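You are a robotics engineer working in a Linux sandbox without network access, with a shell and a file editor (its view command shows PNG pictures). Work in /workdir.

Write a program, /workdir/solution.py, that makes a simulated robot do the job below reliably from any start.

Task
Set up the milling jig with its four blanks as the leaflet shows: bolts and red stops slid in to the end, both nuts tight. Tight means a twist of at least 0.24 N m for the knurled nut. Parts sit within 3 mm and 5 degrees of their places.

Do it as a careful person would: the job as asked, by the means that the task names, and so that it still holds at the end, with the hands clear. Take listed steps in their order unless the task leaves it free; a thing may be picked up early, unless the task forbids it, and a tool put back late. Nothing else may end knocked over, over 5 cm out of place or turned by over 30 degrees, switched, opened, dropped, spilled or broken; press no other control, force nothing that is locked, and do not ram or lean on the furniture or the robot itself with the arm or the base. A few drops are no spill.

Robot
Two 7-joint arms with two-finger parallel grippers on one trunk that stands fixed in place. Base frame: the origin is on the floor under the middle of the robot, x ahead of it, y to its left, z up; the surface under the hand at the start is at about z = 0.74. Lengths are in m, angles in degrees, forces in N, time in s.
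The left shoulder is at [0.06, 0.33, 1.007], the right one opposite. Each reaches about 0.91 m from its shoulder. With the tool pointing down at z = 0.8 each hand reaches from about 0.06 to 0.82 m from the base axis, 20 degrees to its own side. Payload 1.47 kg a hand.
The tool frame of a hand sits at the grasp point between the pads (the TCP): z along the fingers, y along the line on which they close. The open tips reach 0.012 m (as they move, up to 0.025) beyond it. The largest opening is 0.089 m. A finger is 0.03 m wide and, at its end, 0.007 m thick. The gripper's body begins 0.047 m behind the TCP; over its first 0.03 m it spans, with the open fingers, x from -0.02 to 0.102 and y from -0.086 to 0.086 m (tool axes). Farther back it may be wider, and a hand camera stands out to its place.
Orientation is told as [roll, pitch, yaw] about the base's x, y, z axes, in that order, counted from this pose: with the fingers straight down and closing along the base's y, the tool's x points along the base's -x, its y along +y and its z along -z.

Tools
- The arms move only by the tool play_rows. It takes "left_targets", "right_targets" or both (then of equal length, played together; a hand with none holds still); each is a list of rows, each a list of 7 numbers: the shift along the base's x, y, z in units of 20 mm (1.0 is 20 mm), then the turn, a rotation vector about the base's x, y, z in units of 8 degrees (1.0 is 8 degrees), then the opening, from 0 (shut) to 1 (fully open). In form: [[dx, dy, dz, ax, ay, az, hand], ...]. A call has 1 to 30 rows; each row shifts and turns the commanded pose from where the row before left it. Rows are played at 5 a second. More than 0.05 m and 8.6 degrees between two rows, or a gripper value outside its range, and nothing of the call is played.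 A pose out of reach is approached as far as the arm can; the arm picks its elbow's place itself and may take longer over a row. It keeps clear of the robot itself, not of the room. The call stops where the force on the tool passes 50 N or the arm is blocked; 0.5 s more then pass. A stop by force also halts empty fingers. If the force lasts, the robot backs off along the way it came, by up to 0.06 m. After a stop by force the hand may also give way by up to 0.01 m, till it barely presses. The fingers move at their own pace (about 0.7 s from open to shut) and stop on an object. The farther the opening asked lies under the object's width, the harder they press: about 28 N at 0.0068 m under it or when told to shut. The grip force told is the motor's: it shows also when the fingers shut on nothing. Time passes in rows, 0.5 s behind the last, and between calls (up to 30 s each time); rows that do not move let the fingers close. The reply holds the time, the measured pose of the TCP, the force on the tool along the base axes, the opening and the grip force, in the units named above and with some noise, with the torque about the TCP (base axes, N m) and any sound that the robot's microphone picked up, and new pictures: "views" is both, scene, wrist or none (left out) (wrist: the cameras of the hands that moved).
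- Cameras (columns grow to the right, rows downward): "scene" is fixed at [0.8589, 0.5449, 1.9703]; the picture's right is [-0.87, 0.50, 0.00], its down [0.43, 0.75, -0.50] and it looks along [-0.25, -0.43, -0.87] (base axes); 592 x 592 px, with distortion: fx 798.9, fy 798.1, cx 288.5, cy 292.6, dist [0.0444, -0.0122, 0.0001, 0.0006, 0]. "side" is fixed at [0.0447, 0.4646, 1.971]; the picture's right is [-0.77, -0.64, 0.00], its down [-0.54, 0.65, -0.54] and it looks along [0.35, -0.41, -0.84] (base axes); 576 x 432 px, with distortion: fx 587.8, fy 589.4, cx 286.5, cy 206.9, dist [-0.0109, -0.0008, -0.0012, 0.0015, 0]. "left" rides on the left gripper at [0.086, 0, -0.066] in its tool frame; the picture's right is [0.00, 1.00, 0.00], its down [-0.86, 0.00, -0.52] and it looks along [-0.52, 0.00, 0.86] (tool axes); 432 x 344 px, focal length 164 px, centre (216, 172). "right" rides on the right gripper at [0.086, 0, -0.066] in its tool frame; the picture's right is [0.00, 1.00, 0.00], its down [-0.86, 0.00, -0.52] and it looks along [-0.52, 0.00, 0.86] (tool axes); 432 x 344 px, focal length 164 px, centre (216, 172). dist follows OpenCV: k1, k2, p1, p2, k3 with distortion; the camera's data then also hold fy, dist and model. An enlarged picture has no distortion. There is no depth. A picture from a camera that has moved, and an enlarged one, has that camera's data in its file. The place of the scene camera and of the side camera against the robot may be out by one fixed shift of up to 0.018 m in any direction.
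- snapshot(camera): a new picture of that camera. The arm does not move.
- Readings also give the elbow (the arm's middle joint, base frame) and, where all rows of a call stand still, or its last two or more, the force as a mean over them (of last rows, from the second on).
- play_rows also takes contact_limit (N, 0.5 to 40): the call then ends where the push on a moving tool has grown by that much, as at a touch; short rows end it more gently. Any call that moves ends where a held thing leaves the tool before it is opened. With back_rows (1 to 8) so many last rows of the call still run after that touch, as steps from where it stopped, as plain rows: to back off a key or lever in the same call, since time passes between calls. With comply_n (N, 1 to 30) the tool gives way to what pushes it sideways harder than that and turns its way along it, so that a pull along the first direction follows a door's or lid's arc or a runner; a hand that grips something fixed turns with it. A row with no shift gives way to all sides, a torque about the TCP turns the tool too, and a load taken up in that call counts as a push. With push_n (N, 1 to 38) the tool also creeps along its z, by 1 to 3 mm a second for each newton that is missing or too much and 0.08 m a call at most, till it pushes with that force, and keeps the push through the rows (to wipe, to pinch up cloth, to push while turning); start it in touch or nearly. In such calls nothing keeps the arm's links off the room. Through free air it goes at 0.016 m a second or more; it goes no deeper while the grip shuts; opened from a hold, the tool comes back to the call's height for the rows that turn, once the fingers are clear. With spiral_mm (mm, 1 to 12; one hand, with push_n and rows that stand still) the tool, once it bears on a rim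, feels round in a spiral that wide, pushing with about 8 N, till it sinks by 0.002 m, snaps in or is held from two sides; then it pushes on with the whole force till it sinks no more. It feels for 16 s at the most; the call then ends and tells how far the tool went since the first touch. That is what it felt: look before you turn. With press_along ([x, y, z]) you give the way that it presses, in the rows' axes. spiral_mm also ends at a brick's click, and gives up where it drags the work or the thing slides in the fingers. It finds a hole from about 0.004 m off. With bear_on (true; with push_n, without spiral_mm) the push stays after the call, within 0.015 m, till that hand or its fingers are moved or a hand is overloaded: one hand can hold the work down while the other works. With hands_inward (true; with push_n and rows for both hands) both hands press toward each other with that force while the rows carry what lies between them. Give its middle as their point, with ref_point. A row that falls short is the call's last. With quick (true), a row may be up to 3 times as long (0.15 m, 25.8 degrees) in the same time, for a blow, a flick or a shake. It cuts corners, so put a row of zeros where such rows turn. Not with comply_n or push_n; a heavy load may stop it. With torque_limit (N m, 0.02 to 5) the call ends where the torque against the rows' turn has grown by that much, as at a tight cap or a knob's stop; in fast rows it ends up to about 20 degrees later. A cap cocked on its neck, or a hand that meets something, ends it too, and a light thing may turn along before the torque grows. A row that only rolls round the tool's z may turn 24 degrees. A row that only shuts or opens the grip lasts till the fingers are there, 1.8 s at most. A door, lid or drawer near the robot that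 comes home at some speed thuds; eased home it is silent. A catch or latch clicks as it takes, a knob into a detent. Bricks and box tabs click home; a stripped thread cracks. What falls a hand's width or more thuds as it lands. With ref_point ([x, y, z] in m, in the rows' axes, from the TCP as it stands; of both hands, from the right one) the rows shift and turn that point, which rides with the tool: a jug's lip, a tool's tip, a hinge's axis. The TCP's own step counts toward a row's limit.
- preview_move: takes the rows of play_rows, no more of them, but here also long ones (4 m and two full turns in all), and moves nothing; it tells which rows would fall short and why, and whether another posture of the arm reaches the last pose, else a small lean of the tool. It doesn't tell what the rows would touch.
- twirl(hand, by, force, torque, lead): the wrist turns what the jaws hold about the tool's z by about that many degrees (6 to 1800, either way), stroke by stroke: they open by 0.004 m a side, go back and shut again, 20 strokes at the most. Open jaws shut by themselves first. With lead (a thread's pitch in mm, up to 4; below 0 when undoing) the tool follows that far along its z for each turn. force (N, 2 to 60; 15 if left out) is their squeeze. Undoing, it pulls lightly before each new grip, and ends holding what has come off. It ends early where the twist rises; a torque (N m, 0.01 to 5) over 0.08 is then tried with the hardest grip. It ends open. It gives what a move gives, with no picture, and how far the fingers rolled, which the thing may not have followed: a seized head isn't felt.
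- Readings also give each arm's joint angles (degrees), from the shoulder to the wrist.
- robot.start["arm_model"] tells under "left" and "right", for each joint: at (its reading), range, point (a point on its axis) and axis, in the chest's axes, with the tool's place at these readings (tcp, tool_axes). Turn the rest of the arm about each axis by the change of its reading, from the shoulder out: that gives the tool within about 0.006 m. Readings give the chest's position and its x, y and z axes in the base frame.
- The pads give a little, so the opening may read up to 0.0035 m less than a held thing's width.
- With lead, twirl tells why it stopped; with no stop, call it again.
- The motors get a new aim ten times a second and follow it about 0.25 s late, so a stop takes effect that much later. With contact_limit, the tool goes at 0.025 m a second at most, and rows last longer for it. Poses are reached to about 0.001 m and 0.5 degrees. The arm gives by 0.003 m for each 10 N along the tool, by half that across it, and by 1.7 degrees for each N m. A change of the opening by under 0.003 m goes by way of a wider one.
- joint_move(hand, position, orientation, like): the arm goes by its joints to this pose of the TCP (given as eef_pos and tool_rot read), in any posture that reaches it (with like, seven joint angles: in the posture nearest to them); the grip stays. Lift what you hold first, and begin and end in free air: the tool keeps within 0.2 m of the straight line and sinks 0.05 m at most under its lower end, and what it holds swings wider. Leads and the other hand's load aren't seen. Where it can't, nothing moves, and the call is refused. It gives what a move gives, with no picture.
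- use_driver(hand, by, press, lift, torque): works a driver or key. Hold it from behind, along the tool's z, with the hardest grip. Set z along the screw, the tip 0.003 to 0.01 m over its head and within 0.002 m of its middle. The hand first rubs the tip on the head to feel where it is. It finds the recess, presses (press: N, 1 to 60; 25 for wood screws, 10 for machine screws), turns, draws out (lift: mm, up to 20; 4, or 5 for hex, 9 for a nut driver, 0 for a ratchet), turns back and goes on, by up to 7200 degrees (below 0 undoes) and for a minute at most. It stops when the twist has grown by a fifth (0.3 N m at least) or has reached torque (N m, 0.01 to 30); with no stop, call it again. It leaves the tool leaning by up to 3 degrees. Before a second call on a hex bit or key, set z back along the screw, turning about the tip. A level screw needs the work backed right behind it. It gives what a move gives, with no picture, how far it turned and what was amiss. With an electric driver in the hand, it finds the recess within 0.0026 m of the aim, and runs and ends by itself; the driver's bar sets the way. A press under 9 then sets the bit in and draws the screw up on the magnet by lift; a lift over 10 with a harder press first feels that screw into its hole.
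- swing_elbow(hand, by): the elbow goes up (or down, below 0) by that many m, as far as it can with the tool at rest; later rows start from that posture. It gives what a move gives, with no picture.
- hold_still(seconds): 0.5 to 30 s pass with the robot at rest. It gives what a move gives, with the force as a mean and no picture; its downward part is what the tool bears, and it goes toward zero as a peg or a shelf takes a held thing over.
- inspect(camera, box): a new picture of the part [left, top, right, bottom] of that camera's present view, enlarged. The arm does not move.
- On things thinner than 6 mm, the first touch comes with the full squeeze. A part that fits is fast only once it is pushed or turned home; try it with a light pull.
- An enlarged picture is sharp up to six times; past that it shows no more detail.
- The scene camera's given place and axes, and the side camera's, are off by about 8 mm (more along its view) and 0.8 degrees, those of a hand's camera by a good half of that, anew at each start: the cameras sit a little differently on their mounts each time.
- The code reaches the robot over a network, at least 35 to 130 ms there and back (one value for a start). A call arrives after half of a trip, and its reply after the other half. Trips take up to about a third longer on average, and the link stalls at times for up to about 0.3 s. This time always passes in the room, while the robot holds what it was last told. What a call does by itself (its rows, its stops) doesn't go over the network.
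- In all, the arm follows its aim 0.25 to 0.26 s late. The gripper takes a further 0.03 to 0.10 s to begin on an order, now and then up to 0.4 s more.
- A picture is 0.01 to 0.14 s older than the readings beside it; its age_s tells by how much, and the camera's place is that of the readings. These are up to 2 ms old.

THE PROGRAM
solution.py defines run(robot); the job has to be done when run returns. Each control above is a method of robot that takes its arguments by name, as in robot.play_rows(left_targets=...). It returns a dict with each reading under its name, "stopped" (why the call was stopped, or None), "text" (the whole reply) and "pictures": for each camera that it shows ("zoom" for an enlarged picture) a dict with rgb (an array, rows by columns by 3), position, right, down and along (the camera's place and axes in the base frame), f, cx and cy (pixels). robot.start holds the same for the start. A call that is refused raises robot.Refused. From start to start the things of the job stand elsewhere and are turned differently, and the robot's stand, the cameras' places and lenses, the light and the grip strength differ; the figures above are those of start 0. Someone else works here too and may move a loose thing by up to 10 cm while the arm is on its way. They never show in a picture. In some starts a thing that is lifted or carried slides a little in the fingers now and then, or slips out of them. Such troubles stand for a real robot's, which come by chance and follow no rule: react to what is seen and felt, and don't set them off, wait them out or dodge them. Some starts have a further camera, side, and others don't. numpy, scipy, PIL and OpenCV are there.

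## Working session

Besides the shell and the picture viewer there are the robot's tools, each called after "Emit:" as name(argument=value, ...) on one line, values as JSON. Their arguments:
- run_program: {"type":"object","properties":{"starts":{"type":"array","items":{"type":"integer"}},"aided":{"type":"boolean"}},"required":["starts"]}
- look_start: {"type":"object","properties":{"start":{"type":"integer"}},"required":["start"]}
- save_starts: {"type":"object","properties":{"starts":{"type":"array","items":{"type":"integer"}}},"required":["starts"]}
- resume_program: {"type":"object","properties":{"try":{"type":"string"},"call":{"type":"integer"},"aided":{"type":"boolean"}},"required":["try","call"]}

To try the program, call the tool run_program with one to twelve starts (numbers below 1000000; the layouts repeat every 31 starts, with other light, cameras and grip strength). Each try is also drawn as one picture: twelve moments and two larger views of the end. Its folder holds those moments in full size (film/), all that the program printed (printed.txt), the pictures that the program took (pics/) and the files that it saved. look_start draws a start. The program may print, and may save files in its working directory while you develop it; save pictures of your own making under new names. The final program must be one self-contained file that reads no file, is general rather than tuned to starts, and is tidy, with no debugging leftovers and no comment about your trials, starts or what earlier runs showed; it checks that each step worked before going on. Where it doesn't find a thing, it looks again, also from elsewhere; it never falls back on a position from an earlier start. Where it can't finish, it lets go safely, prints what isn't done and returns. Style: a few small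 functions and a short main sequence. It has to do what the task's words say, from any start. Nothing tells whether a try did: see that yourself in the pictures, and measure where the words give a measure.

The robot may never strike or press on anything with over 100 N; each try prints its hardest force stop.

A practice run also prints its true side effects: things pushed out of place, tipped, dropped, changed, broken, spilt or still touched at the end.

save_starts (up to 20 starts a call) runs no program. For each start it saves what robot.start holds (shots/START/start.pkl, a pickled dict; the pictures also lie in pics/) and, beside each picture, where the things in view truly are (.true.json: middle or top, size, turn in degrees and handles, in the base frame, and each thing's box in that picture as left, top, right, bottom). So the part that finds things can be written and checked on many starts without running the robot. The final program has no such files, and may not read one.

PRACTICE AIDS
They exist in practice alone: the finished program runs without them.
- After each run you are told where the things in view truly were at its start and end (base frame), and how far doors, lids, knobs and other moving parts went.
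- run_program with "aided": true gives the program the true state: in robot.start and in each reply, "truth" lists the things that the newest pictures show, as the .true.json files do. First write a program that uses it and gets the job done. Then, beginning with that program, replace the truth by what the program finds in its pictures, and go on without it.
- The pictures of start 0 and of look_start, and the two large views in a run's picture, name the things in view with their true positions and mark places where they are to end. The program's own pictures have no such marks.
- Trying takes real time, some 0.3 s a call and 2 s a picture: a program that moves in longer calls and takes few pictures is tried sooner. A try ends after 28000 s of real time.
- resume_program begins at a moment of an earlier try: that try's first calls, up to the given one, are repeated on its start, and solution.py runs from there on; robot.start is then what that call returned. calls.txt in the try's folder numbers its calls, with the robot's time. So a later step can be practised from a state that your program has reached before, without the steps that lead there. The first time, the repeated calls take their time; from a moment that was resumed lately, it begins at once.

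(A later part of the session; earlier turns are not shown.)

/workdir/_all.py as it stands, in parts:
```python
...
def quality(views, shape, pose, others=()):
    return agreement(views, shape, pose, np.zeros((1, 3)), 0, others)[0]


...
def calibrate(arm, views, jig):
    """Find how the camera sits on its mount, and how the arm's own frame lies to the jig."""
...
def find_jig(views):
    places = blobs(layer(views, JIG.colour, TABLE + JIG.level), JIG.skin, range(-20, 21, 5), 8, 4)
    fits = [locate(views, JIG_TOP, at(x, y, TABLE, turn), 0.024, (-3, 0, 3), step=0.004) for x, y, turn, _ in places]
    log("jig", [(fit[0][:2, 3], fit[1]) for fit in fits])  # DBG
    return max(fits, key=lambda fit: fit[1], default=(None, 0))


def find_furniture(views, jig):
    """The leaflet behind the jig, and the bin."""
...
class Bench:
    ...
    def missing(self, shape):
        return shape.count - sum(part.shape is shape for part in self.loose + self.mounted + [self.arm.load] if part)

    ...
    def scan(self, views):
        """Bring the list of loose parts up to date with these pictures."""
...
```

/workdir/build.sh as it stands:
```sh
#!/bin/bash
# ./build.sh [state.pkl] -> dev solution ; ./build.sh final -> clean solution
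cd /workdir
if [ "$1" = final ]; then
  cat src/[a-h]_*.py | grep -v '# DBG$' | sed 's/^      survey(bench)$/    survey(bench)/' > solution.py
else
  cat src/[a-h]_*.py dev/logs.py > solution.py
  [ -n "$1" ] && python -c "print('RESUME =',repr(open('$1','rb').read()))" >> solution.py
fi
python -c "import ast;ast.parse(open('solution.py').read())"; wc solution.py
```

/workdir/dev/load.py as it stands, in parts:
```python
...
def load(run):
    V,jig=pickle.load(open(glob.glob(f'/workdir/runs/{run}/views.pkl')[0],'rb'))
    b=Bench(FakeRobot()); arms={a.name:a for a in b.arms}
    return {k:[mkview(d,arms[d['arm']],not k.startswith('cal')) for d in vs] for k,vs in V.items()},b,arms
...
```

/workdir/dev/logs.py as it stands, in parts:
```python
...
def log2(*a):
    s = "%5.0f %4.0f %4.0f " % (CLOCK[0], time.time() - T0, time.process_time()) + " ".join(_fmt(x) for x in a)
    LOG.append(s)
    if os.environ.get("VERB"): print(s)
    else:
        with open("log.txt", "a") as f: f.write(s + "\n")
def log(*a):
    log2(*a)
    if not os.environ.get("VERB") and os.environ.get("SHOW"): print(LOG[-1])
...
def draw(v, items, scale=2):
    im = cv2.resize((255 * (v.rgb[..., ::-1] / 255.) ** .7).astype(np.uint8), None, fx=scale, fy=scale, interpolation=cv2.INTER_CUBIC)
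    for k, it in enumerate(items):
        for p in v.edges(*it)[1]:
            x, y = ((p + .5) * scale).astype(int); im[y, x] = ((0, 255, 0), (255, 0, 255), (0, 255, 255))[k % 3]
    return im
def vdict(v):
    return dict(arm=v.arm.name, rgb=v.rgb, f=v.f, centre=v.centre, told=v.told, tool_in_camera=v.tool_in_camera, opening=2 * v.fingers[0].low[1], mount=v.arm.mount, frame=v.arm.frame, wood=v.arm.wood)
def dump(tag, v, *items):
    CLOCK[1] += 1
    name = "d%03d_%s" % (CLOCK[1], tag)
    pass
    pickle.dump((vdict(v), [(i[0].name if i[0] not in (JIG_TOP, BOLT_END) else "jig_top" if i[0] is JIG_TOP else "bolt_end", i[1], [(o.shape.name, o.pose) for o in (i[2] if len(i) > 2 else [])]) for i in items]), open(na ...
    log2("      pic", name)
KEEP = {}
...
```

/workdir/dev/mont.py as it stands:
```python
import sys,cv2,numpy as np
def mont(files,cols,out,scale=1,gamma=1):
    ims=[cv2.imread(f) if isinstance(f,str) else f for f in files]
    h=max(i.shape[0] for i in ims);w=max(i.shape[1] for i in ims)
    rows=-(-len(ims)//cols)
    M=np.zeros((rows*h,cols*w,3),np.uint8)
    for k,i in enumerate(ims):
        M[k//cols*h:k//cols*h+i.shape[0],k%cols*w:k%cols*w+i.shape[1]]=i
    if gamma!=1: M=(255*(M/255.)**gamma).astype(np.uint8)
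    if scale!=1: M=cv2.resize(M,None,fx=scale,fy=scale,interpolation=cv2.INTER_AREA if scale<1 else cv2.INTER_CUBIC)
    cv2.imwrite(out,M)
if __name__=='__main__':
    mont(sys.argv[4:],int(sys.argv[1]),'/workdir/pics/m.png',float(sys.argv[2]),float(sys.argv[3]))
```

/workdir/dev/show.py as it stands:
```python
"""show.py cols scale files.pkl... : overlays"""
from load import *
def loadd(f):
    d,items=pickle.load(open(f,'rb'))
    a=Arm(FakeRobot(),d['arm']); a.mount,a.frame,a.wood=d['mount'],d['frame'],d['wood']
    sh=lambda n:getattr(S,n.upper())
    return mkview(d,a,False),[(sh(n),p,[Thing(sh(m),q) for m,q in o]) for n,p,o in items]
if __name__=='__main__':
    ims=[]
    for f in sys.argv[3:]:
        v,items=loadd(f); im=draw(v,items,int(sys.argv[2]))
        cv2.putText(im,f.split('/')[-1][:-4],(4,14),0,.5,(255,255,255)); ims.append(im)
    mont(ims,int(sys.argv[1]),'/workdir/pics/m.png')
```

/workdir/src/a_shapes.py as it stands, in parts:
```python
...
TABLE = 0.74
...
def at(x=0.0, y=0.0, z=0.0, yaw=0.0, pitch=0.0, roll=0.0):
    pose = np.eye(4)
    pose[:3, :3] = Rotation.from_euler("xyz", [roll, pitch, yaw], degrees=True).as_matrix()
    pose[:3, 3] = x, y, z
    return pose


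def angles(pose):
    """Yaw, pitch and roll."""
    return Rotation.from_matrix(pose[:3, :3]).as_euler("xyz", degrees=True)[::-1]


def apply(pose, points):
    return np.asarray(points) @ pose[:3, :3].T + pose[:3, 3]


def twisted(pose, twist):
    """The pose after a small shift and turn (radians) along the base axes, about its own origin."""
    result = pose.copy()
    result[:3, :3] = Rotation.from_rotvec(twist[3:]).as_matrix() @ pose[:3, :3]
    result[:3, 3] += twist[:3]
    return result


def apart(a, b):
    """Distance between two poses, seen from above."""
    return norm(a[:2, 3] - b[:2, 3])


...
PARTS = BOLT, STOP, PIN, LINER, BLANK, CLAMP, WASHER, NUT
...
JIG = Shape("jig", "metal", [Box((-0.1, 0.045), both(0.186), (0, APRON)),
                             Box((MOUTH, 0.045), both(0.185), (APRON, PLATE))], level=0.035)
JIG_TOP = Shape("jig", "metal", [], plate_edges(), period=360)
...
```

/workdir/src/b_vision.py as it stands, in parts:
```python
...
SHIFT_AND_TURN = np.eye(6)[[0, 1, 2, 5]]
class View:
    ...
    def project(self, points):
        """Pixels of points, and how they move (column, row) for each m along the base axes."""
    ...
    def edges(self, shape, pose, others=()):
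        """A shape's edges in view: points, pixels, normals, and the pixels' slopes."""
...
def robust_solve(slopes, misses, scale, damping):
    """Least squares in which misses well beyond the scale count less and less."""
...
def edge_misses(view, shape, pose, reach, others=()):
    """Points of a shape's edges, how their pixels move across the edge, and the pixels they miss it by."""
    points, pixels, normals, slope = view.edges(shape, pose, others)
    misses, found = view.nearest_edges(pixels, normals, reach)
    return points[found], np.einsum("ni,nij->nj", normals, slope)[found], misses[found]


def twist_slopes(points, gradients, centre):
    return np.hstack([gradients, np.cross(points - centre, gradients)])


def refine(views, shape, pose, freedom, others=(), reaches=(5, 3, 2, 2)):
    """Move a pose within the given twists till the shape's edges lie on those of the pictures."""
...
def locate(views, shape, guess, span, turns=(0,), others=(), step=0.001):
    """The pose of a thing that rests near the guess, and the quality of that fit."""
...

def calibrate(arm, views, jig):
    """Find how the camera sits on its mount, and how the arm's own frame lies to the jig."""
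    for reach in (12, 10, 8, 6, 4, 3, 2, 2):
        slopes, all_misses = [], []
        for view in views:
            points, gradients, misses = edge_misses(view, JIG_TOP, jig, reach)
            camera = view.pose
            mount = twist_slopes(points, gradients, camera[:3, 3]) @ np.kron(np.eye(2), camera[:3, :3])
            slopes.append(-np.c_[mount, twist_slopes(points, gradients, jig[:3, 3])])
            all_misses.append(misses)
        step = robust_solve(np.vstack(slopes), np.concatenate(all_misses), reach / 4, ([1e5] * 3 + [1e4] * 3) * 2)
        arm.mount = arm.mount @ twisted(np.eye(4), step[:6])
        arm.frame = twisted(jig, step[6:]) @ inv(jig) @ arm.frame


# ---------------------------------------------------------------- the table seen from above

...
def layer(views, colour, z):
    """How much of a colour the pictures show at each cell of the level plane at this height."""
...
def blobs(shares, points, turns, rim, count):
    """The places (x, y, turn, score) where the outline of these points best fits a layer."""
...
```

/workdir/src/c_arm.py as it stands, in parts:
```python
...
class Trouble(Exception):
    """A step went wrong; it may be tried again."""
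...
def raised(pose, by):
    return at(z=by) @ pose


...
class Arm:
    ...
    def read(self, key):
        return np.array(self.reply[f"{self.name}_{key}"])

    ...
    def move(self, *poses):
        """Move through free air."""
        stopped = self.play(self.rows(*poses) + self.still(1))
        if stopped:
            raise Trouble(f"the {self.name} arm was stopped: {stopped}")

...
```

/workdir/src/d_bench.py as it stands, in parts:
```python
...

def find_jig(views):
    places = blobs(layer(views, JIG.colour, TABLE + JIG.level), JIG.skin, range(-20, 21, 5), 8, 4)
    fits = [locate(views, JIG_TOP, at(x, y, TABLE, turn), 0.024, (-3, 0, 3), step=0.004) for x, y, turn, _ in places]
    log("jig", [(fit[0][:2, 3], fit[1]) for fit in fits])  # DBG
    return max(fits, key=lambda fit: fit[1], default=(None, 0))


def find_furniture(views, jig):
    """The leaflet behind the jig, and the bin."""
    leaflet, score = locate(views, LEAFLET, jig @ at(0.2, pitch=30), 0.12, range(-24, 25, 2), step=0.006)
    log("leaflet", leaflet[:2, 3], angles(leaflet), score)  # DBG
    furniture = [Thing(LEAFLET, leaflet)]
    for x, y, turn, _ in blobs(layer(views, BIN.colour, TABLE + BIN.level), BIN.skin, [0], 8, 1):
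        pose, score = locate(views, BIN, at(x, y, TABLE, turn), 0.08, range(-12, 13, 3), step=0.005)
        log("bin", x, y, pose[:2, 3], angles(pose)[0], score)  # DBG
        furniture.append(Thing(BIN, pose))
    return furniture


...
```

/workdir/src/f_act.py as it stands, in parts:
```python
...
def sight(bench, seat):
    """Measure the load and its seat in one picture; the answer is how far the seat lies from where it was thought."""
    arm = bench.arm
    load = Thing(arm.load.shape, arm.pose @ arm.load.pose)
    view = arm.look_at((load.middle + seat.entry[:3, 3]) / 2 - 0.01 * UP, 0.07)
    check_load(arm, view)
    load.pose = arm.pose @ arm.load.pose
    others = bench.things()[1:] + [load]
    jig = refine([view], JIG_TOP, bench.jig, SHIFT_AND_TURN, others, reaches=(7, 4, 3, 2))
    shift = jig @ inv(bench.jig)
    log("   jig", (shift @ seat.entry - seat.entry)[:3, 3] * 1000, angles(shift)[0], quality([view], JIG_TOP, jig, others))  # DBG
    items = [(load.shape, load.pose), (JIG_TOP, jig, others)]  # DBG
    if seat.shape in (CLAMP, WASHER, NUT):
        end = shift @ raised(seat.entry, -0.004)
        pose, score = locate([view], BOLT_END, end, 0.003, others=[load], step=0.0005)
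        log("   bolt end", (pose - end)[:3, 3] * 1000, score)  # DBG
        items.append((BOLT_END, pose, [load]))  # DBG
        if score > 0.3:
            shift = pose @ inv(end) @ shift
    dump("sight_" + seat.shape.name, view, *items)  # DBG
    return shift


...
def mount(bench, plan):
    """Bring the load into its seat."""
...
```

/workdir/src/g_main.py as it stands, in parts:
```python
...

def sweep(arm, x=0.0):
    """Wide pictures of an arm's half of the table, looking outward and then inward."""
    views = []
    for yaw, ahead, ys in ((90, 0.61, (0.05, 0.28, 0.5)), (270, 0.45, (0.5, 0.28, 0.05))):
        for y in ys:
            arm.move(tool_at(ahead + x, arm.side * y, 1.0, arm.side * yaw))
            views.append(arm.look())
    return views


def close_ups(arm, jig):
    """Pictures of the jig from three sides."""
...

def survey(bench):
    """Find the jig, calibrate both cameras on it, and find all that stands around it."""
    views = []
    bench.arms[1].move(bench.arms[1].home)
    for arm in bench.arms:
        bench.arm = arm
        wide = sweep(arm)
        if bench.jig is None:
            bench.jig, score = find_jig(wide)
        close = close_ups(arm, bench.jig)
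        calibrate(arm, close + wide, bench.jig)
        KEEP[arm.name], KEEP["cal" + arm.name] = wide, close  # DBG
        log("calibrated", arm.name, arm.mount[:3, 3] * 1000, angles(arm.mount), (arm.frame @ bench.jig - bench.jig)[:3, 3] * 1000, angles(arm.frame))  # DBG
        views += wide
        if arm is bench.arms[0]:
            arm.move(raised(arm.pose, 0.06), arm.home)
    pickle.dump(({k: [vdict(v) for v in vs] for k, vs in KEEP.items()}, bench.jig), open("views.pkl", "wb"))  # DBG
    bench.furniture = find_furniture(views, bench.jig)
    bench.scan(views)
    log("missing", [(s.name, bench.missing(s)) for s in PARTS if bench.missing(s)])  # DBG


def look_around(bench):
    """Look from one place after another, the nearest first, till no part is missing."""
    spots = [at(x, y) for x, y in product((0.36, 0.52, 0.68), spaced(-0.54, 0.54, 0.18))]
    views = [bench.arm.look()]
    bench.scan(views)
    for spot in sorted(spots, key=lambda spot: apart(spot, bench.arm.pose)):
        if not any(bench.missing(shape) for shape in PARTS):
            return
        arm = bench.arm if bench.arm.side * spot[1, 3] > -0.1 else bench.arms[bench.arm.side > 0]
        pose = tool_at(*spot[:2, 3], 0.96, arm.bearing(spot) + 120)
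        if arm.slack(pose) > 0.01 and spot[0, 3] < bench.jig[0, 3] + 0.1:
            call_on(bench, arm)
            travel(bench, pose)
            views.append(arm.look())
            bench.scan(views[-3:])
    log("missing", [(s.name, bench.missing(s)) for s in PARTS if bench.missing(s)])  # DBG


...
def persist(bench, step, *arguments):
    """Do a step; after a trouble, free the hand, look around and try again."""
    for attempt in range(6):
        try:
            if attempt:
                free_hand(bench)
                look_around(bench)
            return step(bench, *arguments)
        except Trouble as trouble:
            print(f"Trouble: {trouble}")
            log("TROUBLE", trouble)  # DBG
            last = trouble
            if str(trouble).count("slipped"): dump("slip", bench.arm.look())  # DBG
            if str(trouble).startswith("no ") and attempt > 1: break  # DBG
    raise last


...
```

```bash
cd /workdir; grep -v seen runs/011_start1/log.txt | cut -c1-220 | awk '/missing/{p=1} p' | head -64;  python dev/show.py 3 1 runs/011_start1/d00[1-6]*.pkl
```

```text
   70  113   31 missing [[stop 1]]
   70  113   32 PLAN bolt   right room  7.0 from [ 0.679 -0.179] yaw  133 lean  0 w 10 shift 5 psi 120 -> [0.585 0.15 ] yaw  110 psi  69 
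   92  127   32       . play_rows {'right_targets': 6} [568.4  11.9 984.3] [-90.    0.4  -0. ] F [0.  0.  0.2] M [-0.01 -0.01 -0.04] o 0.0888 j [ 75  54 -80  70  53  94 -83] 
   94  129   32       . joint_move {'hand': 'right'} [568.8  12.  984.5] [-90.1   0.3  -0. ] F [-0.2  0.4  0.3] M [-0.01  0.    0.  ] o 0.0888 j [ 33  29   0  73   0  78 -57] 
   99  133   32       . play_rows {'right_targets': 20} [ 681.7 -180.9  910.6] [133.5  -0.2   0.1] F [-0.5  0.4 -0.4] M [ 0.    0.01 -0.02] o 0.0197 j [ 27  39 -22  71  14  73  52] 
   99  135   33    gone []
   99  136   34    found stop [ 0.6599 -0.0283]
  102  138   34       . play_rows {'right_targets': 2} [ 682.7 -182.6  884.7] [132.6   0.2   0. ] F [-0.9  1.1 -0.5] M [ 0.01 -0.01 -0.01] o 0.0197 j [ 29  40 -24  74  16  69  52] 
  102  139   34    measure bolt [ 3.3332 -6.2901  0.    ] 1.242 0.6403
  102  139   34       pic d001_measure_bolt
  103  140   34       . play_rows {'right_targets': 2} [ 684.7 -188.6  867.1] [134.3   0.3  -0.1] F [0.6 0.1 0.7] M [ 0.   -0.02  0.  ] o 0.0197 j [ 28  41 -23  76  16  66  49] 
  106  143   34       . play_rows {'right_targets': 2, 'contact_limit': 4} [ 686.8 -187.6  802.8] [134.3   0.3  -0.1] F [ 0.   0.3 -0.6] M [ 0.    0.02 -0.02] o 0.0197 j [ 28  46 -22  79  18  59  48] 
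  107  145   34       . play_rows {'right_targets': 1} [ 686.6 -187.7  802.6] [134.3   0.3  -0.1] F [-0.7 -0.9  0.4] M [ 0.03  0.02 -0.02] o 0.0101 j [ 28  46 -22  79  18  59  48] 
  111  149   34       . play_rows {'right_targets': 17} [505.9 143.2 948.5] [110.2   0.    0. ] F [-0.3  0.3 -0.5] M [-0.03 -0.05 -0.02] o 0.0101 j [ 58  40 -21  63  13  79 109] 
  113  151   34       . play_rows {'right_targets': 5} [511.1 145.2 852.3] [109.7   0.1  -0.2] F [ 0.3  0.1 -1.4] M [ 0.02 -0.02 -0.01] o 0.0101 j [ 59  44 -20  73  14  66 109] 
  113  153   34    hold bolt [-0.6913 -1.6325  0.    ] [-0.2883  0.     -0.    ] | slid [-1.7321 -1.5232  1.6642] [-0.003  -0.1447 -0.501 ] [0.6682 0.6935]
  113  153   35    jig [-0.2007  5.896  -8.5243] 0.138 0.4133
  113  153   35       pic d002_sight_bolt
  114  155   35       . play_rows {'right_targets': 2} [507.9 151.1 821.3] [110.5   0.3  -0.1] F [0.4 0.4 1.4] M [ 0.04 -0.05  0.01] o 0.0101 j [ 59  46 -19  74  15  62 108] 
  115  156   35       . play_rows {'right_targets': 1} [507.7 151.  821.3] [110.4   0.4  -0.1] F [ 2.2 -0.7  3.2] M [ 0.01 -0.01  0.  ] o 0.0101 j [ 59  46 -19  74  15  62 108] 
  116  157   35       . play_rows {'right_targets': 1} [507.6 151.3 821.3] [110.4   0.5  -0.1] F [ 0.6 -1.7  5.3] M [-0.05 -0.01  0.03] o 0.0101 j [ 59  47 -19  73  14  63 108] 
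  116  158   35       . play_rows {'right_targets': 1} [507.  151.3 821.4] [110.3   0.4  -0.4] F [ 2.6 -1.3  6.3] M [ 0.   -0.07  0.02] o 0.0101 j [ 59  46 -19  74  14  62 109] 
  116  158   35    settled [-0.0992 -0.7036 -1.3125]
  117  159   35       . play_rows {'right_targets': 1, 'contact_limit': 2.5} [505.4 151.4 821. ] [110.4   0.4  -0.4] F [0.4 0.6 1.4] M [-0.01  0.05 -0.03] o 0.0101 j [ 59  46 -19  74  14  62 109] stopped in row 1 (right 
  117  159   35    apron [-1.5008  0.8059  6.913 ]
  119  161   35       . play_rows {'right_targets': 4, 'contact_limit': 8} [513.5 152.  821.4] [110.7   0.2   0.2] F [0. 0. 0.] M [0.07 0.04 0.02] o 0.0101 j [ 58  48 -18  71  15  64 108] stopped in row 2 (right hand): T
  119  161   35    slid to [-72.4005   1.2447   7.3156]
  120  163   35       . play_rows {'right_targets': 1, 'contact_limit': 20} [507.2 150.3 821.9] [110.6   0.5  -0.1] F [-0.1 -0.5 -0.2] M [-0.02  0.04 -0.02] o 0.0101 j [ 59  46 -19  74  14  62 108] 
  122  165   35       . play_rows {'right_targets': 7} [507.9 145.3 946.5] [110.1   0.5  -0.1] F [-0.4  1.5 -1. ] M [ 0.   -0.01 -0.04] o 0.0101 j [ 58  41 -20  62  12  79 110] 
  123  167   35       . play_rows {'right_targets': 5} [505.6 144.7 853. ] [110.1   0.1   0.1] F [ 0.6  0.  -0.3] M [-0.01  0.    0.02] o 0.0101 j [ 58  43 -18  74  13  65 109] 
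  123  169   35    hold bolt [-1.0033  0.4301  0.    ] [-0.1428  0.      0.    ] | slid [-0.592   0.4778 -0.1022] [-0.1585 -0.4633 -1.2624] [0.627 0.7073]
  123  169   35    jig [ 0.0714  5.6107 -8.8968] 0.1256 0.4608
  123  169   35       pic d003_sight_bolt
  125  171   35       . play_rows {'right_targets': 2} [508.  150.2 819.2] [110.5   0.1  -0.2] F [-0.2  0.1 -1.1] M [-0.07 -0.04 -0.02] o 0.0101 j [ 58  46 -18  74  14  62 109] 
  125  172   35       . play_rows {'right_targets': 1} [508.4 149.4 819.8] [110.5   0.2  -0.2] F [ 0.  -0.3 -1.6] M [0.01 0.02 0.01] o 0.0101 j [ 58  46 -18  74  14  62 108] 
  125  172   35    settled [-0.4602  0.1168 -0.0695]
  126  174   35       . play_rows {'right_targets': 1, 'contact_limit': 2.5} [508.5 149.7 819.3] [110.5   0.1  -0.3] F [0.5 0.1 0.1] M [ 0.   -0.01  0.04] o 0.0101 j [ 58  46 -18  74  14  62 108] stopped in row 1 (right 
  126  174   35    apron [0.5603 0.1856 5.571 ]
  128  175   35       . play_rows {'right_targets': 4, 'contact_limit': 8} [513.7 149.  819.3] [110.9  -0.1   0.1] F [-2.  -0.3  0.4] M [-0.03  0.06  0.02] o 0.0101 j [ 57  47 -17  73  14  62 108] stopped in row 2 (right
  128  175   35    slid to [-73.2397  -0.6559   5.5673]
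  128  176   35       . play_rows {'right_targets': 1, 'contact_limit': 20} [509.3 148.7 819. ] [110.8   0.2  -0.3] F [ 0.4 -0.9 -0.8] M [-0.02 -0.01 -0.01] o 0.0101 j [ 58  46 -17  74  14  62 108] 
  130  179   35       . play_rows {'right_targets': 7} [506.8 143.6 947.2] [110.3   0.1   0.1] F [ 0.1  0.5 -1.6] M [ 0.02  0.01 -0.01] o 0.0101 j [ 57  40 -18  63  11  79 110] 
  132  181   35       . play_rows {'right_targets': 5} [507.1 143.8 853. ] [110.3   0.1  -0.3] F [ 0.3 -0.1 -1.5] M [-0.06  0.02 -0.01] o 0.0101 j [ 58  43 -17  74  12  65 109] 
  132  182   36    hold bolt [-0.8513 -0.3923  0.    ] [0.7321 0.     0.    ] | slid [ 1.6579 -0.6319 -3.4988] [ 0.5315 -0.2433 -0.5748] [0.5899 0.6227]
  132  182   36    jig [ 0.0093  5.5838 -8.7823] 0.1104 0.4465
  132  182   36       pic d004_sight_bolt
  134  184   36       . play_rows {'right_targets': 2} [507.2 147.2 818.9] [109.7   0.7   0.1] F [0.2 0.5 0.1] M [-0.02  0.    0.01] o 0.0101 j [ 58  46 -17  74  13  62 110] 
  134  184   36       . play_rows {'right_targets': 1} [507.7 149.7 819.8] [109.7   0.1  -0.3] F [-0.7 -0.3 -1.2] M [-0.02  0.    0.02] o 0.0101 j [ 58  46 -16  75  13  61 110] 
  135  185   36       . play_rows {'right_targets': 1} [508.2 148.7 820.2] [109.7   0.2  -0.3] F [-0.1 -0.9 -1.3] M [-0.05 -0.04  0.04] o 0.0101 j [ 57  46 -16  75  13  61 110] 
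  135  185   36    settled [-0.4865 -0.1683 -0.3478]
  136  187   36       . play_rows {'right_targets': 1, 'contact_limit': 2.5} [508.5 148.4 817.7] [109.7   0.1  -0.3] F [ 0.7 -0.1 -0.6] M [-0.01 -0.03 -0.02] o 0.0101 j [ 57  46 -16  75  13  61 110] stopped in row 1 (rig
  136  187   36    apron [ 0.7864 -0.1193  3.8464]
  137  188   36       . play_rows {'right_targets': 4, 'contact_limit': 8} [513.5 148.9 817.9] [110.    0.1   0.2] F [-1.3 -0.6  0.9] M [0.02 0.07 0.  ] o 0.0101 j [ 56  47 -16  73  13  63 109] stopped in row 2 (right ha
  137  188   36    slid to [-73.2134   0.259    4.0486]
  138  189   36       . play_rows {'right_targets': 1, 'contact_limit': 20} [508.3 148.8 818.7] [109.9   0.1  -0.3] F [-0.2  1.2 -1.8] M [-0.02  0.04 -0.01] o 0.0101 j [ 57  46 -16  75  13  61 110] 
  138  189   36 TROUBLE a bolt doesn't go into its place
  141  192   36       . play_rows {'right_targets': 10} [415.  212.9 946.8] [109.9   0.1   0. ] F [ 0.7  0.5 -0.6] M [-0.03  0.01 -0.01] o 0.0101 j [ 65  39 -15  65   9  78 122] 
  142  195   36       . play_rows {'right_targets': 5} [417.4 213.2 836.3] [109.8   0.2  -0.1] F [-0.1  0.6 -1.5] M [ 0.   -0.01  0.  ] o 0.0101 j [ 66  43 -14  76  10  62 120] 
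  142  196   36    hold bolt [-1.0967  0.2851 -0.    ] [0.8092 0.     0.    ] | slid [ 3.977  -0.1796 -7.8873] [0.1725 0.2629 0.8421] [0.548 0.6666]
  142  196   36    SLID
  144  198   36       . play_rows {'right_targets': 2} [414.6 217.4 804.2] [109.8   1.2  -0.3] F [-0.7 -0.1 -1. ] M [ 0.   -0.03  0.02] o 0.0101 j [ 66  46 -14  76  10  60 121] 
  145  199   36       . play_rows {'right_targets': 1, 'contact_limit': 4} [415.1 217.4 798.2] [109.8   1.2  -0.3] F [ 0.   0.1 -0.2] M [0.01 0.01 0.01] o 0.0101 j [ 66  46 -14  77  10  59 121] stopped in row 1 (right ha
  145  199   36    set down [0.1826 0.2056 3.47  ]
  146  200   36       . play_rows {'right_targets': 1} [415.1 217.4 798.2] [109.8   1.2  -0.3] F [-0.6  0.  -0.2] M [ 0.04 -0.03 -0.01] o 0.02 j [ 66  46 -14  77  10  59 121] 
```

View /workdir/pics/m.png

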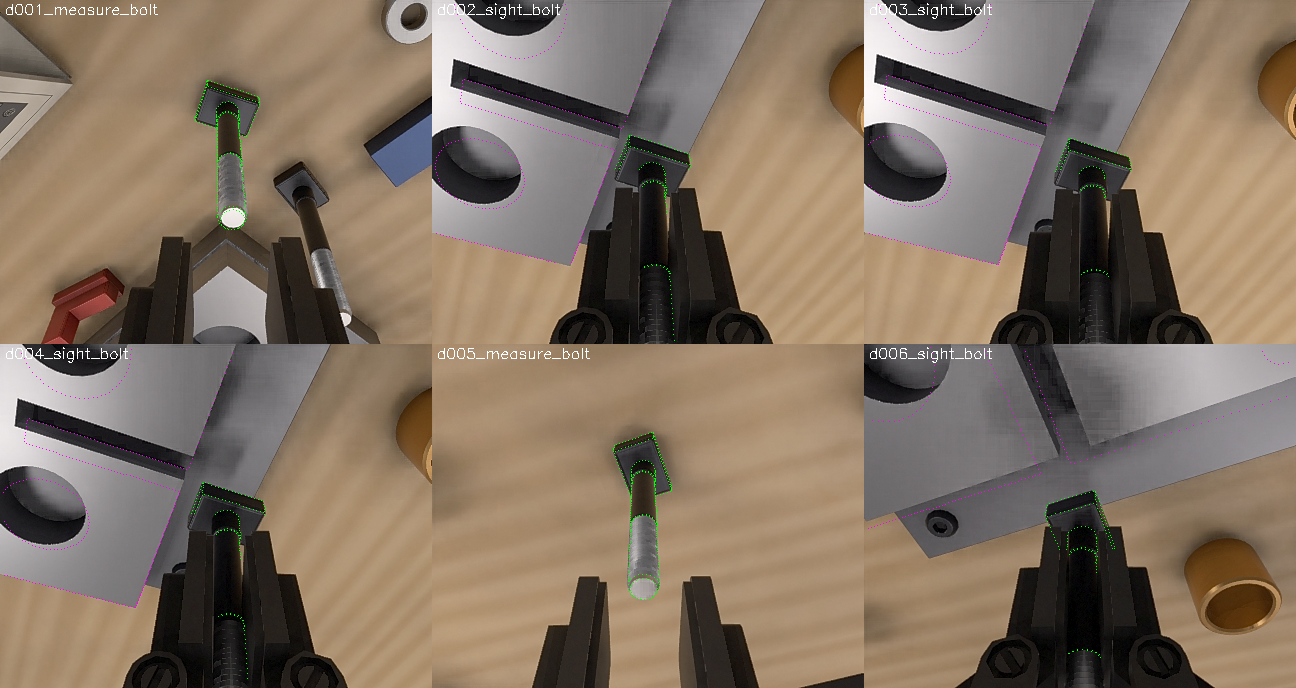

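```bash
cd /workdir; grep -v "seen\|play_rows" runs/011_start1/log.txt | cut -c1-260 | head -12; cat > dev/t12.py <<'E'
from load import *
V,b,arms=load(sys.argv[1])
b.jig,q=find_jig(V['left']); print(b.jig[:3,3],angles(b.jig),q)
ims=[]
for n in arms:
    ims+=[draw(v,[(JIG_TOP,b.jig)],1) for v in V['cal'+n]]
    calibrate(arms[n],V['cal'+n]+V[n],b.jig); a=arms[n]
    print(n,a.mount[:3,3]*1000,angles(a.mount),(a.frame@b.jig-b.jig)[:3,3]*1000,angles(a.frame),[round(quality([v],JIG_TOP,b.jig),2) for v in V['cal'+n]+V[n]])
    ims+=[draw(v,[(JIG_TOP,b.jig)],1) for v in V['cal'+n]]
mont(ims,3,'/workdir/pics/m.png')
E
cd dev; VERB=1 python t12.py 011_start1
```

```text
   21   35    8 jig [[[0.5848 0.0601] 0.4243] [[0.8308 0.0557] 0.1049] [[0.8295 0.0911] 0.1318] [[0.8243 0.0839] 0.1381]]
   37   53   11 calibrated left [-0.8101 -4.1005  2.3627] [ 0.1349  0.4204 -0.3011] [-3.8334  3.2753  8.6945] [-0.0498  0.0454  0.0734]
   70   94   13 calibrated right [ -3.5251   2.6395 -12.0612] [-0.216   0.0202 -0.5824] [ -6.4124   7.7135 -12.0523] [-0.0086  0.003   0.2839]
   70   97   16 leaflet [0.7684 0.0726] [-5.0274 30.      0.    ] 0.5931
   70   98   16    gone []
   70  112   31    found liner [0.4063 0.1005]
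   70  112   31    found nut [ 0.6717 -0.427 ]
   70  112   31    found clamp [ 0.5945 -0.2467]
   70  112   31    found liner [0.288  0.4104]
   70  112   31    found liner [0.4575 0.3351]
   70  112   31    found nut [ 0.5446 -0.4458]
   70  112   31    found stop [ 0.7812 -0.2176]
    0    8   10 jig [[[0.5848 0.0601] 0.4243] [[0.8308 0.0557] 0.1049] [[0.8295 0.0911] 0.1318] [[0.8243 0.0839] 0.1381]]
[0.5848 0.0601 0.74  ] [-0.0235  0.      0.    ] 0.42425715083244586
left [-0.8101 -4.1005  2.3627] [ 0.1349  0.4204 -0.3011] [-3.8334  3.2753  8.6945] [-0.0498  0.0454  0.0734] [np.float64(0.91), np.float64(-0.0), np.float64(0.28), np.float64(0.34), np.float64(0.36), np.float64(0.0), np.float64(0.7), np.float64(0.8), np.float64(0.87)]
right [ -3.5251   2.6395 -12.0612] [-0.216   0.0202 -0.5824] [ -6.4124   7.7135 -12.0523] [-0.0086  0.003   0.2839] [np.float64(0.33), np.float64(0.36), np.float64(0.89), np.float64(0.88), np.float64(0.73), np.float64(0.0), np.float64(0.85), np.float64(0.78), np.float64(0.5)]
```

View /workdir/pics/m.png

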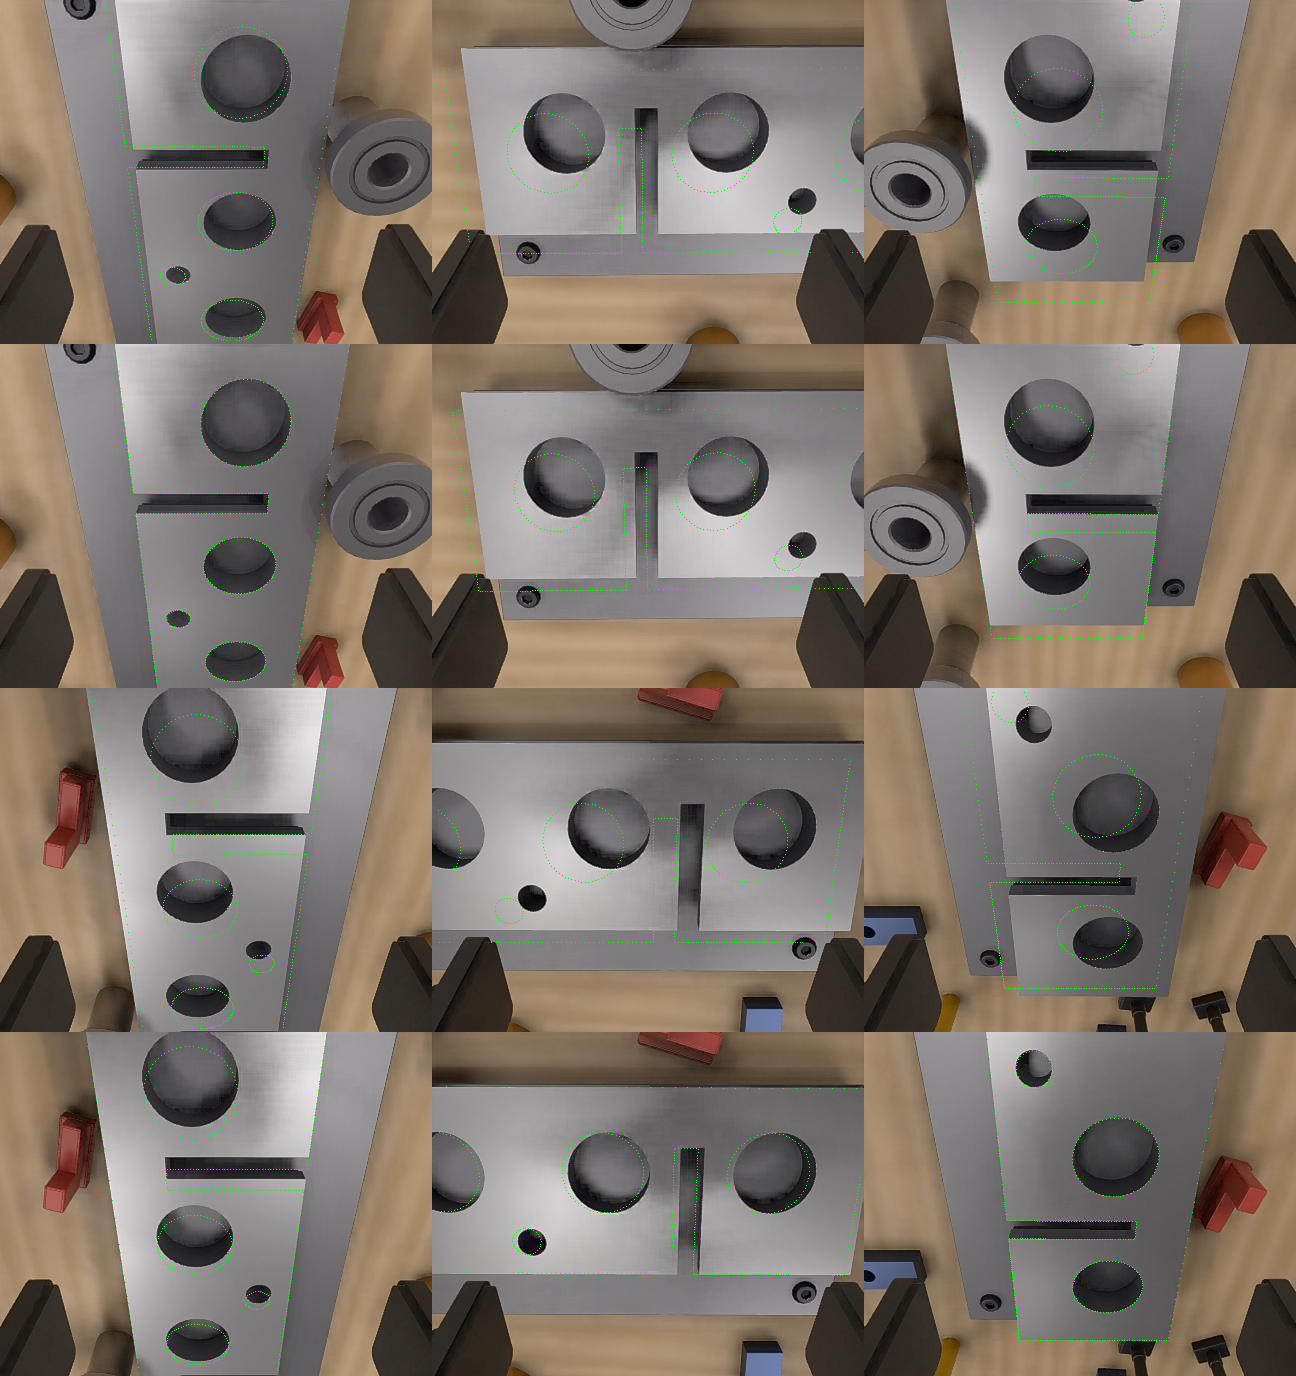

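```bash
cd /workdir; python - <<'E'
s=open('src/b_vision.py').read()
a=s.index("def calibrate(");b=s.index("# ---------------------------------------------------------------- the table seen")
s=s[:a]+'''def spot_jig(view, guess, turns):
    """The jig's pose as one picture shows it, and the quality of that fit."""
    pose = locate([view], JIG_TOP, guess, 0.03, turns, step=0.004)[0]
    pose = refine([view], JIG_TOP, pose, SHIFT_AND_TURN, reaches=(8, 5, 3, 2))
    return pose, quality([view], JIG_TOP, pose)


def calibrate(arm, views, jig):
    """Find how the camera sits on its mount, and how the arm's own frame lies to the jig."""
    def correct(sightings, scale):
        slopes = []
        for view, points, gradients, _ in sightings:
            mount = twist_slopes(points, gradients, view.pose[:3, 3]) @ np.kron(np.eye(2), view.pose[:3, :3])
            slopes.append(-np.c_[mount, twist_slopes(points, gradients, jig[:3, 3])])
        misses = np.concatenate([sighting[3] for sighting in sightings])
        step = robust_solve(np.vstack(slopes), misses, scale, ([1e5] * 3 + [1e4] * 3) * 2)
        arm.mount = arm.mount @ twisted(np.eye(4), step[:6])
        arm.frame = twisted(jig, step[6:]) @ inv(jig) @ arm.frame

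    rough = []
    for view in views:
        pose, score = spot_jig(view, jig, (0,))
        points, pixels, normals, slope = view.edges(JIG_TOP, jig)
        misses = ((view.project(apply(pose @ inv(jig), points))[0] - pixels) * normals).sum(1)
        log2("   spot", (pose - jig)[:3, 3] * 1000, score)  # DBG
        if score > 0.5:
            rough.append((view, points, np.einsum("ni,nij->nj", normals, slope), misses))
    if rough:
        correct(rough, 5)
        for reach in (8, 6, 4, 3, 2, 2):
            correct([(view, *edge_misses(view, JIG_TOP, jig, reach)) for view in views], reach / 4)


'''+s[b:]
open('src/b_vision.py','w').write(s)
s=open('src/d_bench.py').read()
a=s.index("def find_jig(");b=s.index("def find_furniture")
s=s[:a]+'''def find_jig(views):
    """The jig's pose, roughly, or None."""
    fits = [(None, 0.5)]
    for x, y, turn, _ in blobs(layer(views, JIG.colour, TABLE + JIG.level), JIG.skin, range(-20, 21, 5), 8, 3):
        guess = at(x, y, TABLE, turn)
        for view in sorted(views, key=lambda view: apart(view.pose, guess))[:2]:
            fits.append(spot_jig(view, guess, (-3, 0, 3)))
    log("jig", [(fit[0][:3, 3], fit[1]) for fit in fits[1:]])  # DBG
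    pose = max(fits, key=lambda fit: fit[1])[0]
    return None if pose is None else raised(pose, TABLE - pose[2, 3])


'''+s[b:]
open('src/d_bench.py','w').write(s)
E
cat > dev/t12.py <<'E'
from load import *
rng=np.random.default_rng(int(sys.argv[1]))
for run in sys.argv[2:]:
  for k in range(4):
    V,b,arms=load(run); t=time.time()
    E={}
    for n in arms:
        e=twisted(np.eye(4),np.r_[rng.normal(size=3)*[.004,.004,.006],rng.normal(size=3)*.008]*(k>0)); E[n]=e
        for v in V[n]+V['cal'+n]: v.told=v.told@e
    b.jig=find_jig(V['left'])
    if b.jig is None: print('no jig'); continue
    for n in arms:
        a=arms[n]; a.frame=arms['left'].frame
        calibrate(a,V['cal'+n][:3]+V[n],b.jig); m=E[n]@a.mount
        print(run,n,(E[n][:3,3]*1000).round(0),'mount',(m[:3,3]*1000).round(1),angles(m).round(2),'jig',((inv(a.frame)@b.jig)[:3,3]*1000).round(1),angles(inv(a.frame)@b.jig).round(2),np.array([quality([v],JIG_TOP,b.jig) for v in V['cal'+n][:3]]).round(2),'%.1fs'%(time.time()-t))
E
cd dev; python t12.py 1 011_start1 008_start0 007_start3; rm -f log.txt
```

```text
011_start1 left [0. 0. 0.] mount [-0.9  7.1 -4.1] [ 0.14  0.42 -0.31] jig [588.5  50.6 742.5] [ 0.03  0.04 -0.07] [0.91 0.92 0.91] 6.7s
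011_start1 right [0. 0. 0.] mount [-3.5  0.3  0.9] [-0.1  -0.   -0.27] jig [591.2  49.4 739.9] [-0.06  0.    0.05] [0.93 0.92 0.9 ] 10.2s
011_start1 left [-3. -1. -3.] mount [-0.9  7.1 -4.1] [ 0.14  0.42 -0.31] jig [588.5  50.6 742.5] [ 0.03  0.04 -0.07] [0.91 0.92 0.91] 6.6s
011_start1 right [-3. -1.  0.] mount [-3.5  0.3  0.9] [-0.1  -0.   -0.27] jig [591.2  49.4 739.9] [-0.06 -0.01  0.04] [0.93 0.92 0.9 ] 10.0s
011_start1 left [-11.  -8.  -1.] mount [-0.8  7.1 -4.1] [ 0.14  0.41 -0.31] jig [588.5  50.6 742.6] [ 0.03  0.03 -0.07] [0.91 0.91 0.91] 7.1s
011_start1 right [ 8. -4. -2.] mount [-3.5  0.4  0.9] [-0.1   0.   -0.25] jig [591.2  49.4 740. ] [-0.06 -0.03  0.06] [0.93 0.92 0.9 ] 10.8s
011_start1 left [-2. -7.  1.] mount [-0.8  7.1 -4.1] [ 0.14  0.41 -0.31] jig [588.5  50.6 742.6] [ 0.03  0.04 -0.07] [0.91 0.91 0.91] 7.7s
011_start1 right [-0. -4. -1.] mount [-3.5  0.3  0.9] [-0.1  -0.   -0.26] jig [591.2  49.4 740. ] [-0.06 -0.02  0.06] [0.93 0.92 0.9 ] 11.4s
008_start0 left [0. 0. 0.] mount [-4.3  2.4 -0.9] [0.09 0.18 0.08] jig [538.6 -49.4 742.1] [ 0.06  0.06 -0.  ] [0.92 0.91 0.91] 7.3s
008_start0 right [0. 0. 0.] mount [1.5 1.9 3.2] [ 0.13  0.07 -0.22] jig [540.7 -50.6 740.9] [-0.03  0.01 -0.01] [0.93 0.91 0.91] 11.0s
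008_start0 left [ 0.  1. -6.] mount [-4.3  2.4 -0.8] [0.09 0.17 0.08] jig [538.6 -49.4 742.1] [ 0.06  0.06 -0.01] [0.92 0.9  0.91] 6.7s
008_start0 right [  1.   3. -10.] mount [1.5 1.9 3.2] [ 0.13  0.07 -0.22] jig [540.7 -50.6 740.9] [-0.03  0.02 -0.01] [0.93 0.87 0.91] 10.8s
008_start0 left [-3.  3.  2.] mount [-4.3  2.4 -0.9] [0.09 0.18 0.08] jig [538.6 -49.4 742.1] [ 0.06  0.06 -0.  ] [0.92 0.9  0.91] 6.8s
008_start0 right [-0. -2.  5.] mount [1.5 2.  3.2] [ 0.14  0.08 -0.22] jig [540.8 -50.6 741. ] [-0.03 -0.   -0.01] [0.93 0.91 0.9 ] 10.4s
008_start0 left [ 4.  3. -4.] mount [-4.3  2.4 -0.8] [0.09 0.17 0.08] jig [538.6 -49.4 742.1] [ 0.06  0.06 -0.01] [0.92 0.91 0.91] 6.5s
008_start0 right [ 4.  1. -1.] mount [1.5 1.9 3.2] [ 0.13  0.07 -0.22] jig [540.7 -50.6 740.9] [-0.03  0.02 -0.01] [0.93 0.9  0.91] 10.1s
007_start3 left [0. 0. 0.] mount [-5.1  0.4  4.1] [-0.04  0.27 -0.1 ] jig [ 591.3 -150.3  740. ] [ 0.11 -0.    0.09] [0.91 0.89 0.92] 6.5s
007_start3 right [0. 0. 0.] mount [-2.9 -0.5 -5.6] [ 0.13 -0.21 -0.27] jig [ 589.7 -148.2  741.5] [ 0.01 -0.05  0.11] [0.93 0.92 0.9 ] 10.2s
007_start3 left [ 7. -0. -4.] mount [-5.1  0.4  4.2] [-0.05  0.27 -0.1 ] jig [ 591.3 -150.3  740. ] [ 0.12 -0.01  0.08] [0.91 0.9  0.92] 6.9s
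007_start3 right [ 0.  0. -4.] mount [-2.9 -0.5 -5.6] [ 0.13 -0.21 -0.27] jig [ 589.7 -148.2  741.5] [ 0.01 -0.06  0.11] [0.93 0.92 0.9 ] 10.9s
007_start3 left [  6.  -6. -15.] mount [-5.1  0.4  4.1] [-0.05  0.27 -0.1 ] jig [ 591.3 -150.3  740. ] [ 0.12 -0.01  0.09] [0.91 0.89 0.92] 6.7s
007_start3 right [-5.  2. -5.] mount [-2.9 -0.5 -5.6] [ 0.13 -0.21 -0.27] jig [ 589.7 -148.2  741.5] [ 0.01 -0.06  0.1 ] [0.93 0.91 0.9 ] 10.4s
007_start3 left [-2.  1. -1.] mount [-5.1  0.4  4.1] [-0.04  0.27 -0.1 ] jig [ 591.3 -150.3  740. ] [ 0.11 -0.01  0.09] [0.91 0.88 0.92] 6.2s
007_start3 right [ 0. -4. -7.] mount [-2.9 -0.5 -5.6] [ 0.13 -0.22 -0.27] jig [ 589.7 -148.2  741.5] [ 0.01 -0.06  0.1 ] [0.93 0.92 0.9 ] 9.8s
```

```bash
cd /workdir; python - <<'E'
s=open('src/g_main.py').read()
a=s.index("def survey(");b=s.index("def look_around")
s=s[:a]+'''def get_bearings(bench, arm):
    """Find the jig and calibrate an arm's camera on it; the answer is the wide pictures taken."""
    wide, jig = [], bench.jig
    for x in (0, -0.08, 0.05):
        wide += sweep(arm, x)
        if bench.jig is None:
            jig = find_jig(wide)
        if jig is not None:
            close = close_ups(arm, jig)
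            calibrate(arm, close + wide, jig)
            KEEP[arm.name], KEEP["cal" + arm.name] = wide, close  # DBG
            log("calibrated", arm.name, arm.mount[:3, 3] * 1000, angles(arm.mount), (inv(arm.frame) @ jig)[:3, 3] * 1000, angles(arm.frame), [quality([view], JIG_TOP, jig) for view in close])  # DBG
            arm.move(raised(arm.pose, 0.06))
            if min(quality([view], JIG_TOP, jig) for view in close) > 0.55:
                bench.jig = jig
                return wide
    raise Trouble(f"the {arm.name} camera doesn't find the jig")


def survey(bench):
    """Find the jig and all that stands around it."""
    left, right = bench.arms
    right.move(right.home)
    bench.arm = left
    views = get_bearings(bench, left)
    left.move(left.home)
    bench.arm, right.frame = right, left.frame
    views += get_bearings(bench, right)
    pickle.dump(({k: [vdict(v) for v in vs] for k, vs in KEEP.items()}, bench.jig), open("views.pkl", "wb"))  # DBG
    bench.furniture = find_furniture(views, bench.jig)
    bench.scan(views)
    log("missing", [(s.name, bench.missing(s)) for s in PARTS if bench.missing(s)])  # DBG


'''+s[b:]
s=s.replace("def sweep(arm, x=0.0)","def sweep(arm, x)")
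s=s.replace("for attempt in range(6):\n        try:\n            if attempt:","for attempt in range(4):\n        try:\n            if attempt:")
open('src/g_main.py','w').write(s)
s=open('src/f_act.py').read()
s=s.replace('''    shift = jig @ inv(bench.jig)
''','''    shift = jig @ inv(bench.jig) if quality([view], JIG_TOP, jig, others) > 0.5 else np.eye(4)
''')
open('src/f_act.py','w').write(s)
E
cat > dev/sum.sh <<'E'
#!/bin/bash
# short digest of a run
grep -v "seen\|  \. play_rows\|pic d\|gone \[\]\|spot\|found" /workdir/runs/$1*/log.txt | cut -c1-${2:-190}
E
cat > dev/brief.py <<'E'
"""one line per move"""
import sys,glob,re
for r in sys.argv[1:]:
  for f in sorted(glob.glob(f'/workdir/runs/{r}*/log.txt')):
    print('==',f.split('/')[-2]); cur=''; surveyed=False
    num=lambda s:[float(x) for x in re.findall(r'-?\d+\.?\d*(?:e[-+]?\d+)?',s)]
    for l in open(f):
        t=l[:5].strip(); b=l[16:].strip(); w=b.split(' ')[0]
        if w=='PLAN':
            if cur: print(cur)
            m=re.match(r'PLAN (\w+) +(\w+) +room +(\S+) .*lean +(\d+) w (\d+) shift (\d+)',b)
            cur='%4s %-6s %s r%s L%s w%s s%s%s'%(t,m[1],m[2][0],m[3],m[4],m[5],m[6],' ASIDE' if 'ASIDE' in b else '')
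        elif w=='measure': n=num(b); cur+=' |m %.1f,%.1f %.0fd q%.2f'%(n[0],n[1],n[3],n[4])
        elif w=='hold': n=num(b); cur+=' |h %.1f,%.1f q%.2f/%.2f'%(n[0],n[1],n[-2],n[-1]); last=n
        elif w=='SLID': cur+=' SLID(%.1f,%.1f,%.1f %.0f,%.0f,%.0f)'%tuple(last[6:12])
        elif w=='jig' and cur: n=num(b); cur+=' j%.1f q%.2f'%((n[0]**2+n[1]**2+n[2]**2)**.5,n[-1])
        elif w=='bolt': n=num(b); cur+=' b%.1f,%.1f q%.2f'%(n[0],n[1],n[-1])
        elif w in('apron','slid','lowered','SPIRAL','set'): n=num(b); cur+=' %s %.1f,%.1f,%.1f'%(w[:3] if w!='SPIRAL' else w,*n[:3])
        elif b.startswith('| fingers'): cur+=' tw%d'%num(b)[0]
        elif b.startswith('. twirl'): cur+=' T' if 'TIGHT' in b else (' '+b[b.rindex(']')+1:].strip())
        elif w in('TROUBLE','moved','missing','calibrated','leaflet') or (w=='found' and surveyed) or (w=='|' ) or (b.startswith('. ') and 'stopped' in b and 'TOUCH' not in b):
            if cur: print(cur); cur='      '
            if w=='missing': surveyed=True
            print('%4s    !! %s'%(t,b[:230]))
    print(cur); print('end',l[:16])
E
chmod +x dev/sum.sh; ./build.sh
```

```text
 1447  8301 66297 solution.py
```

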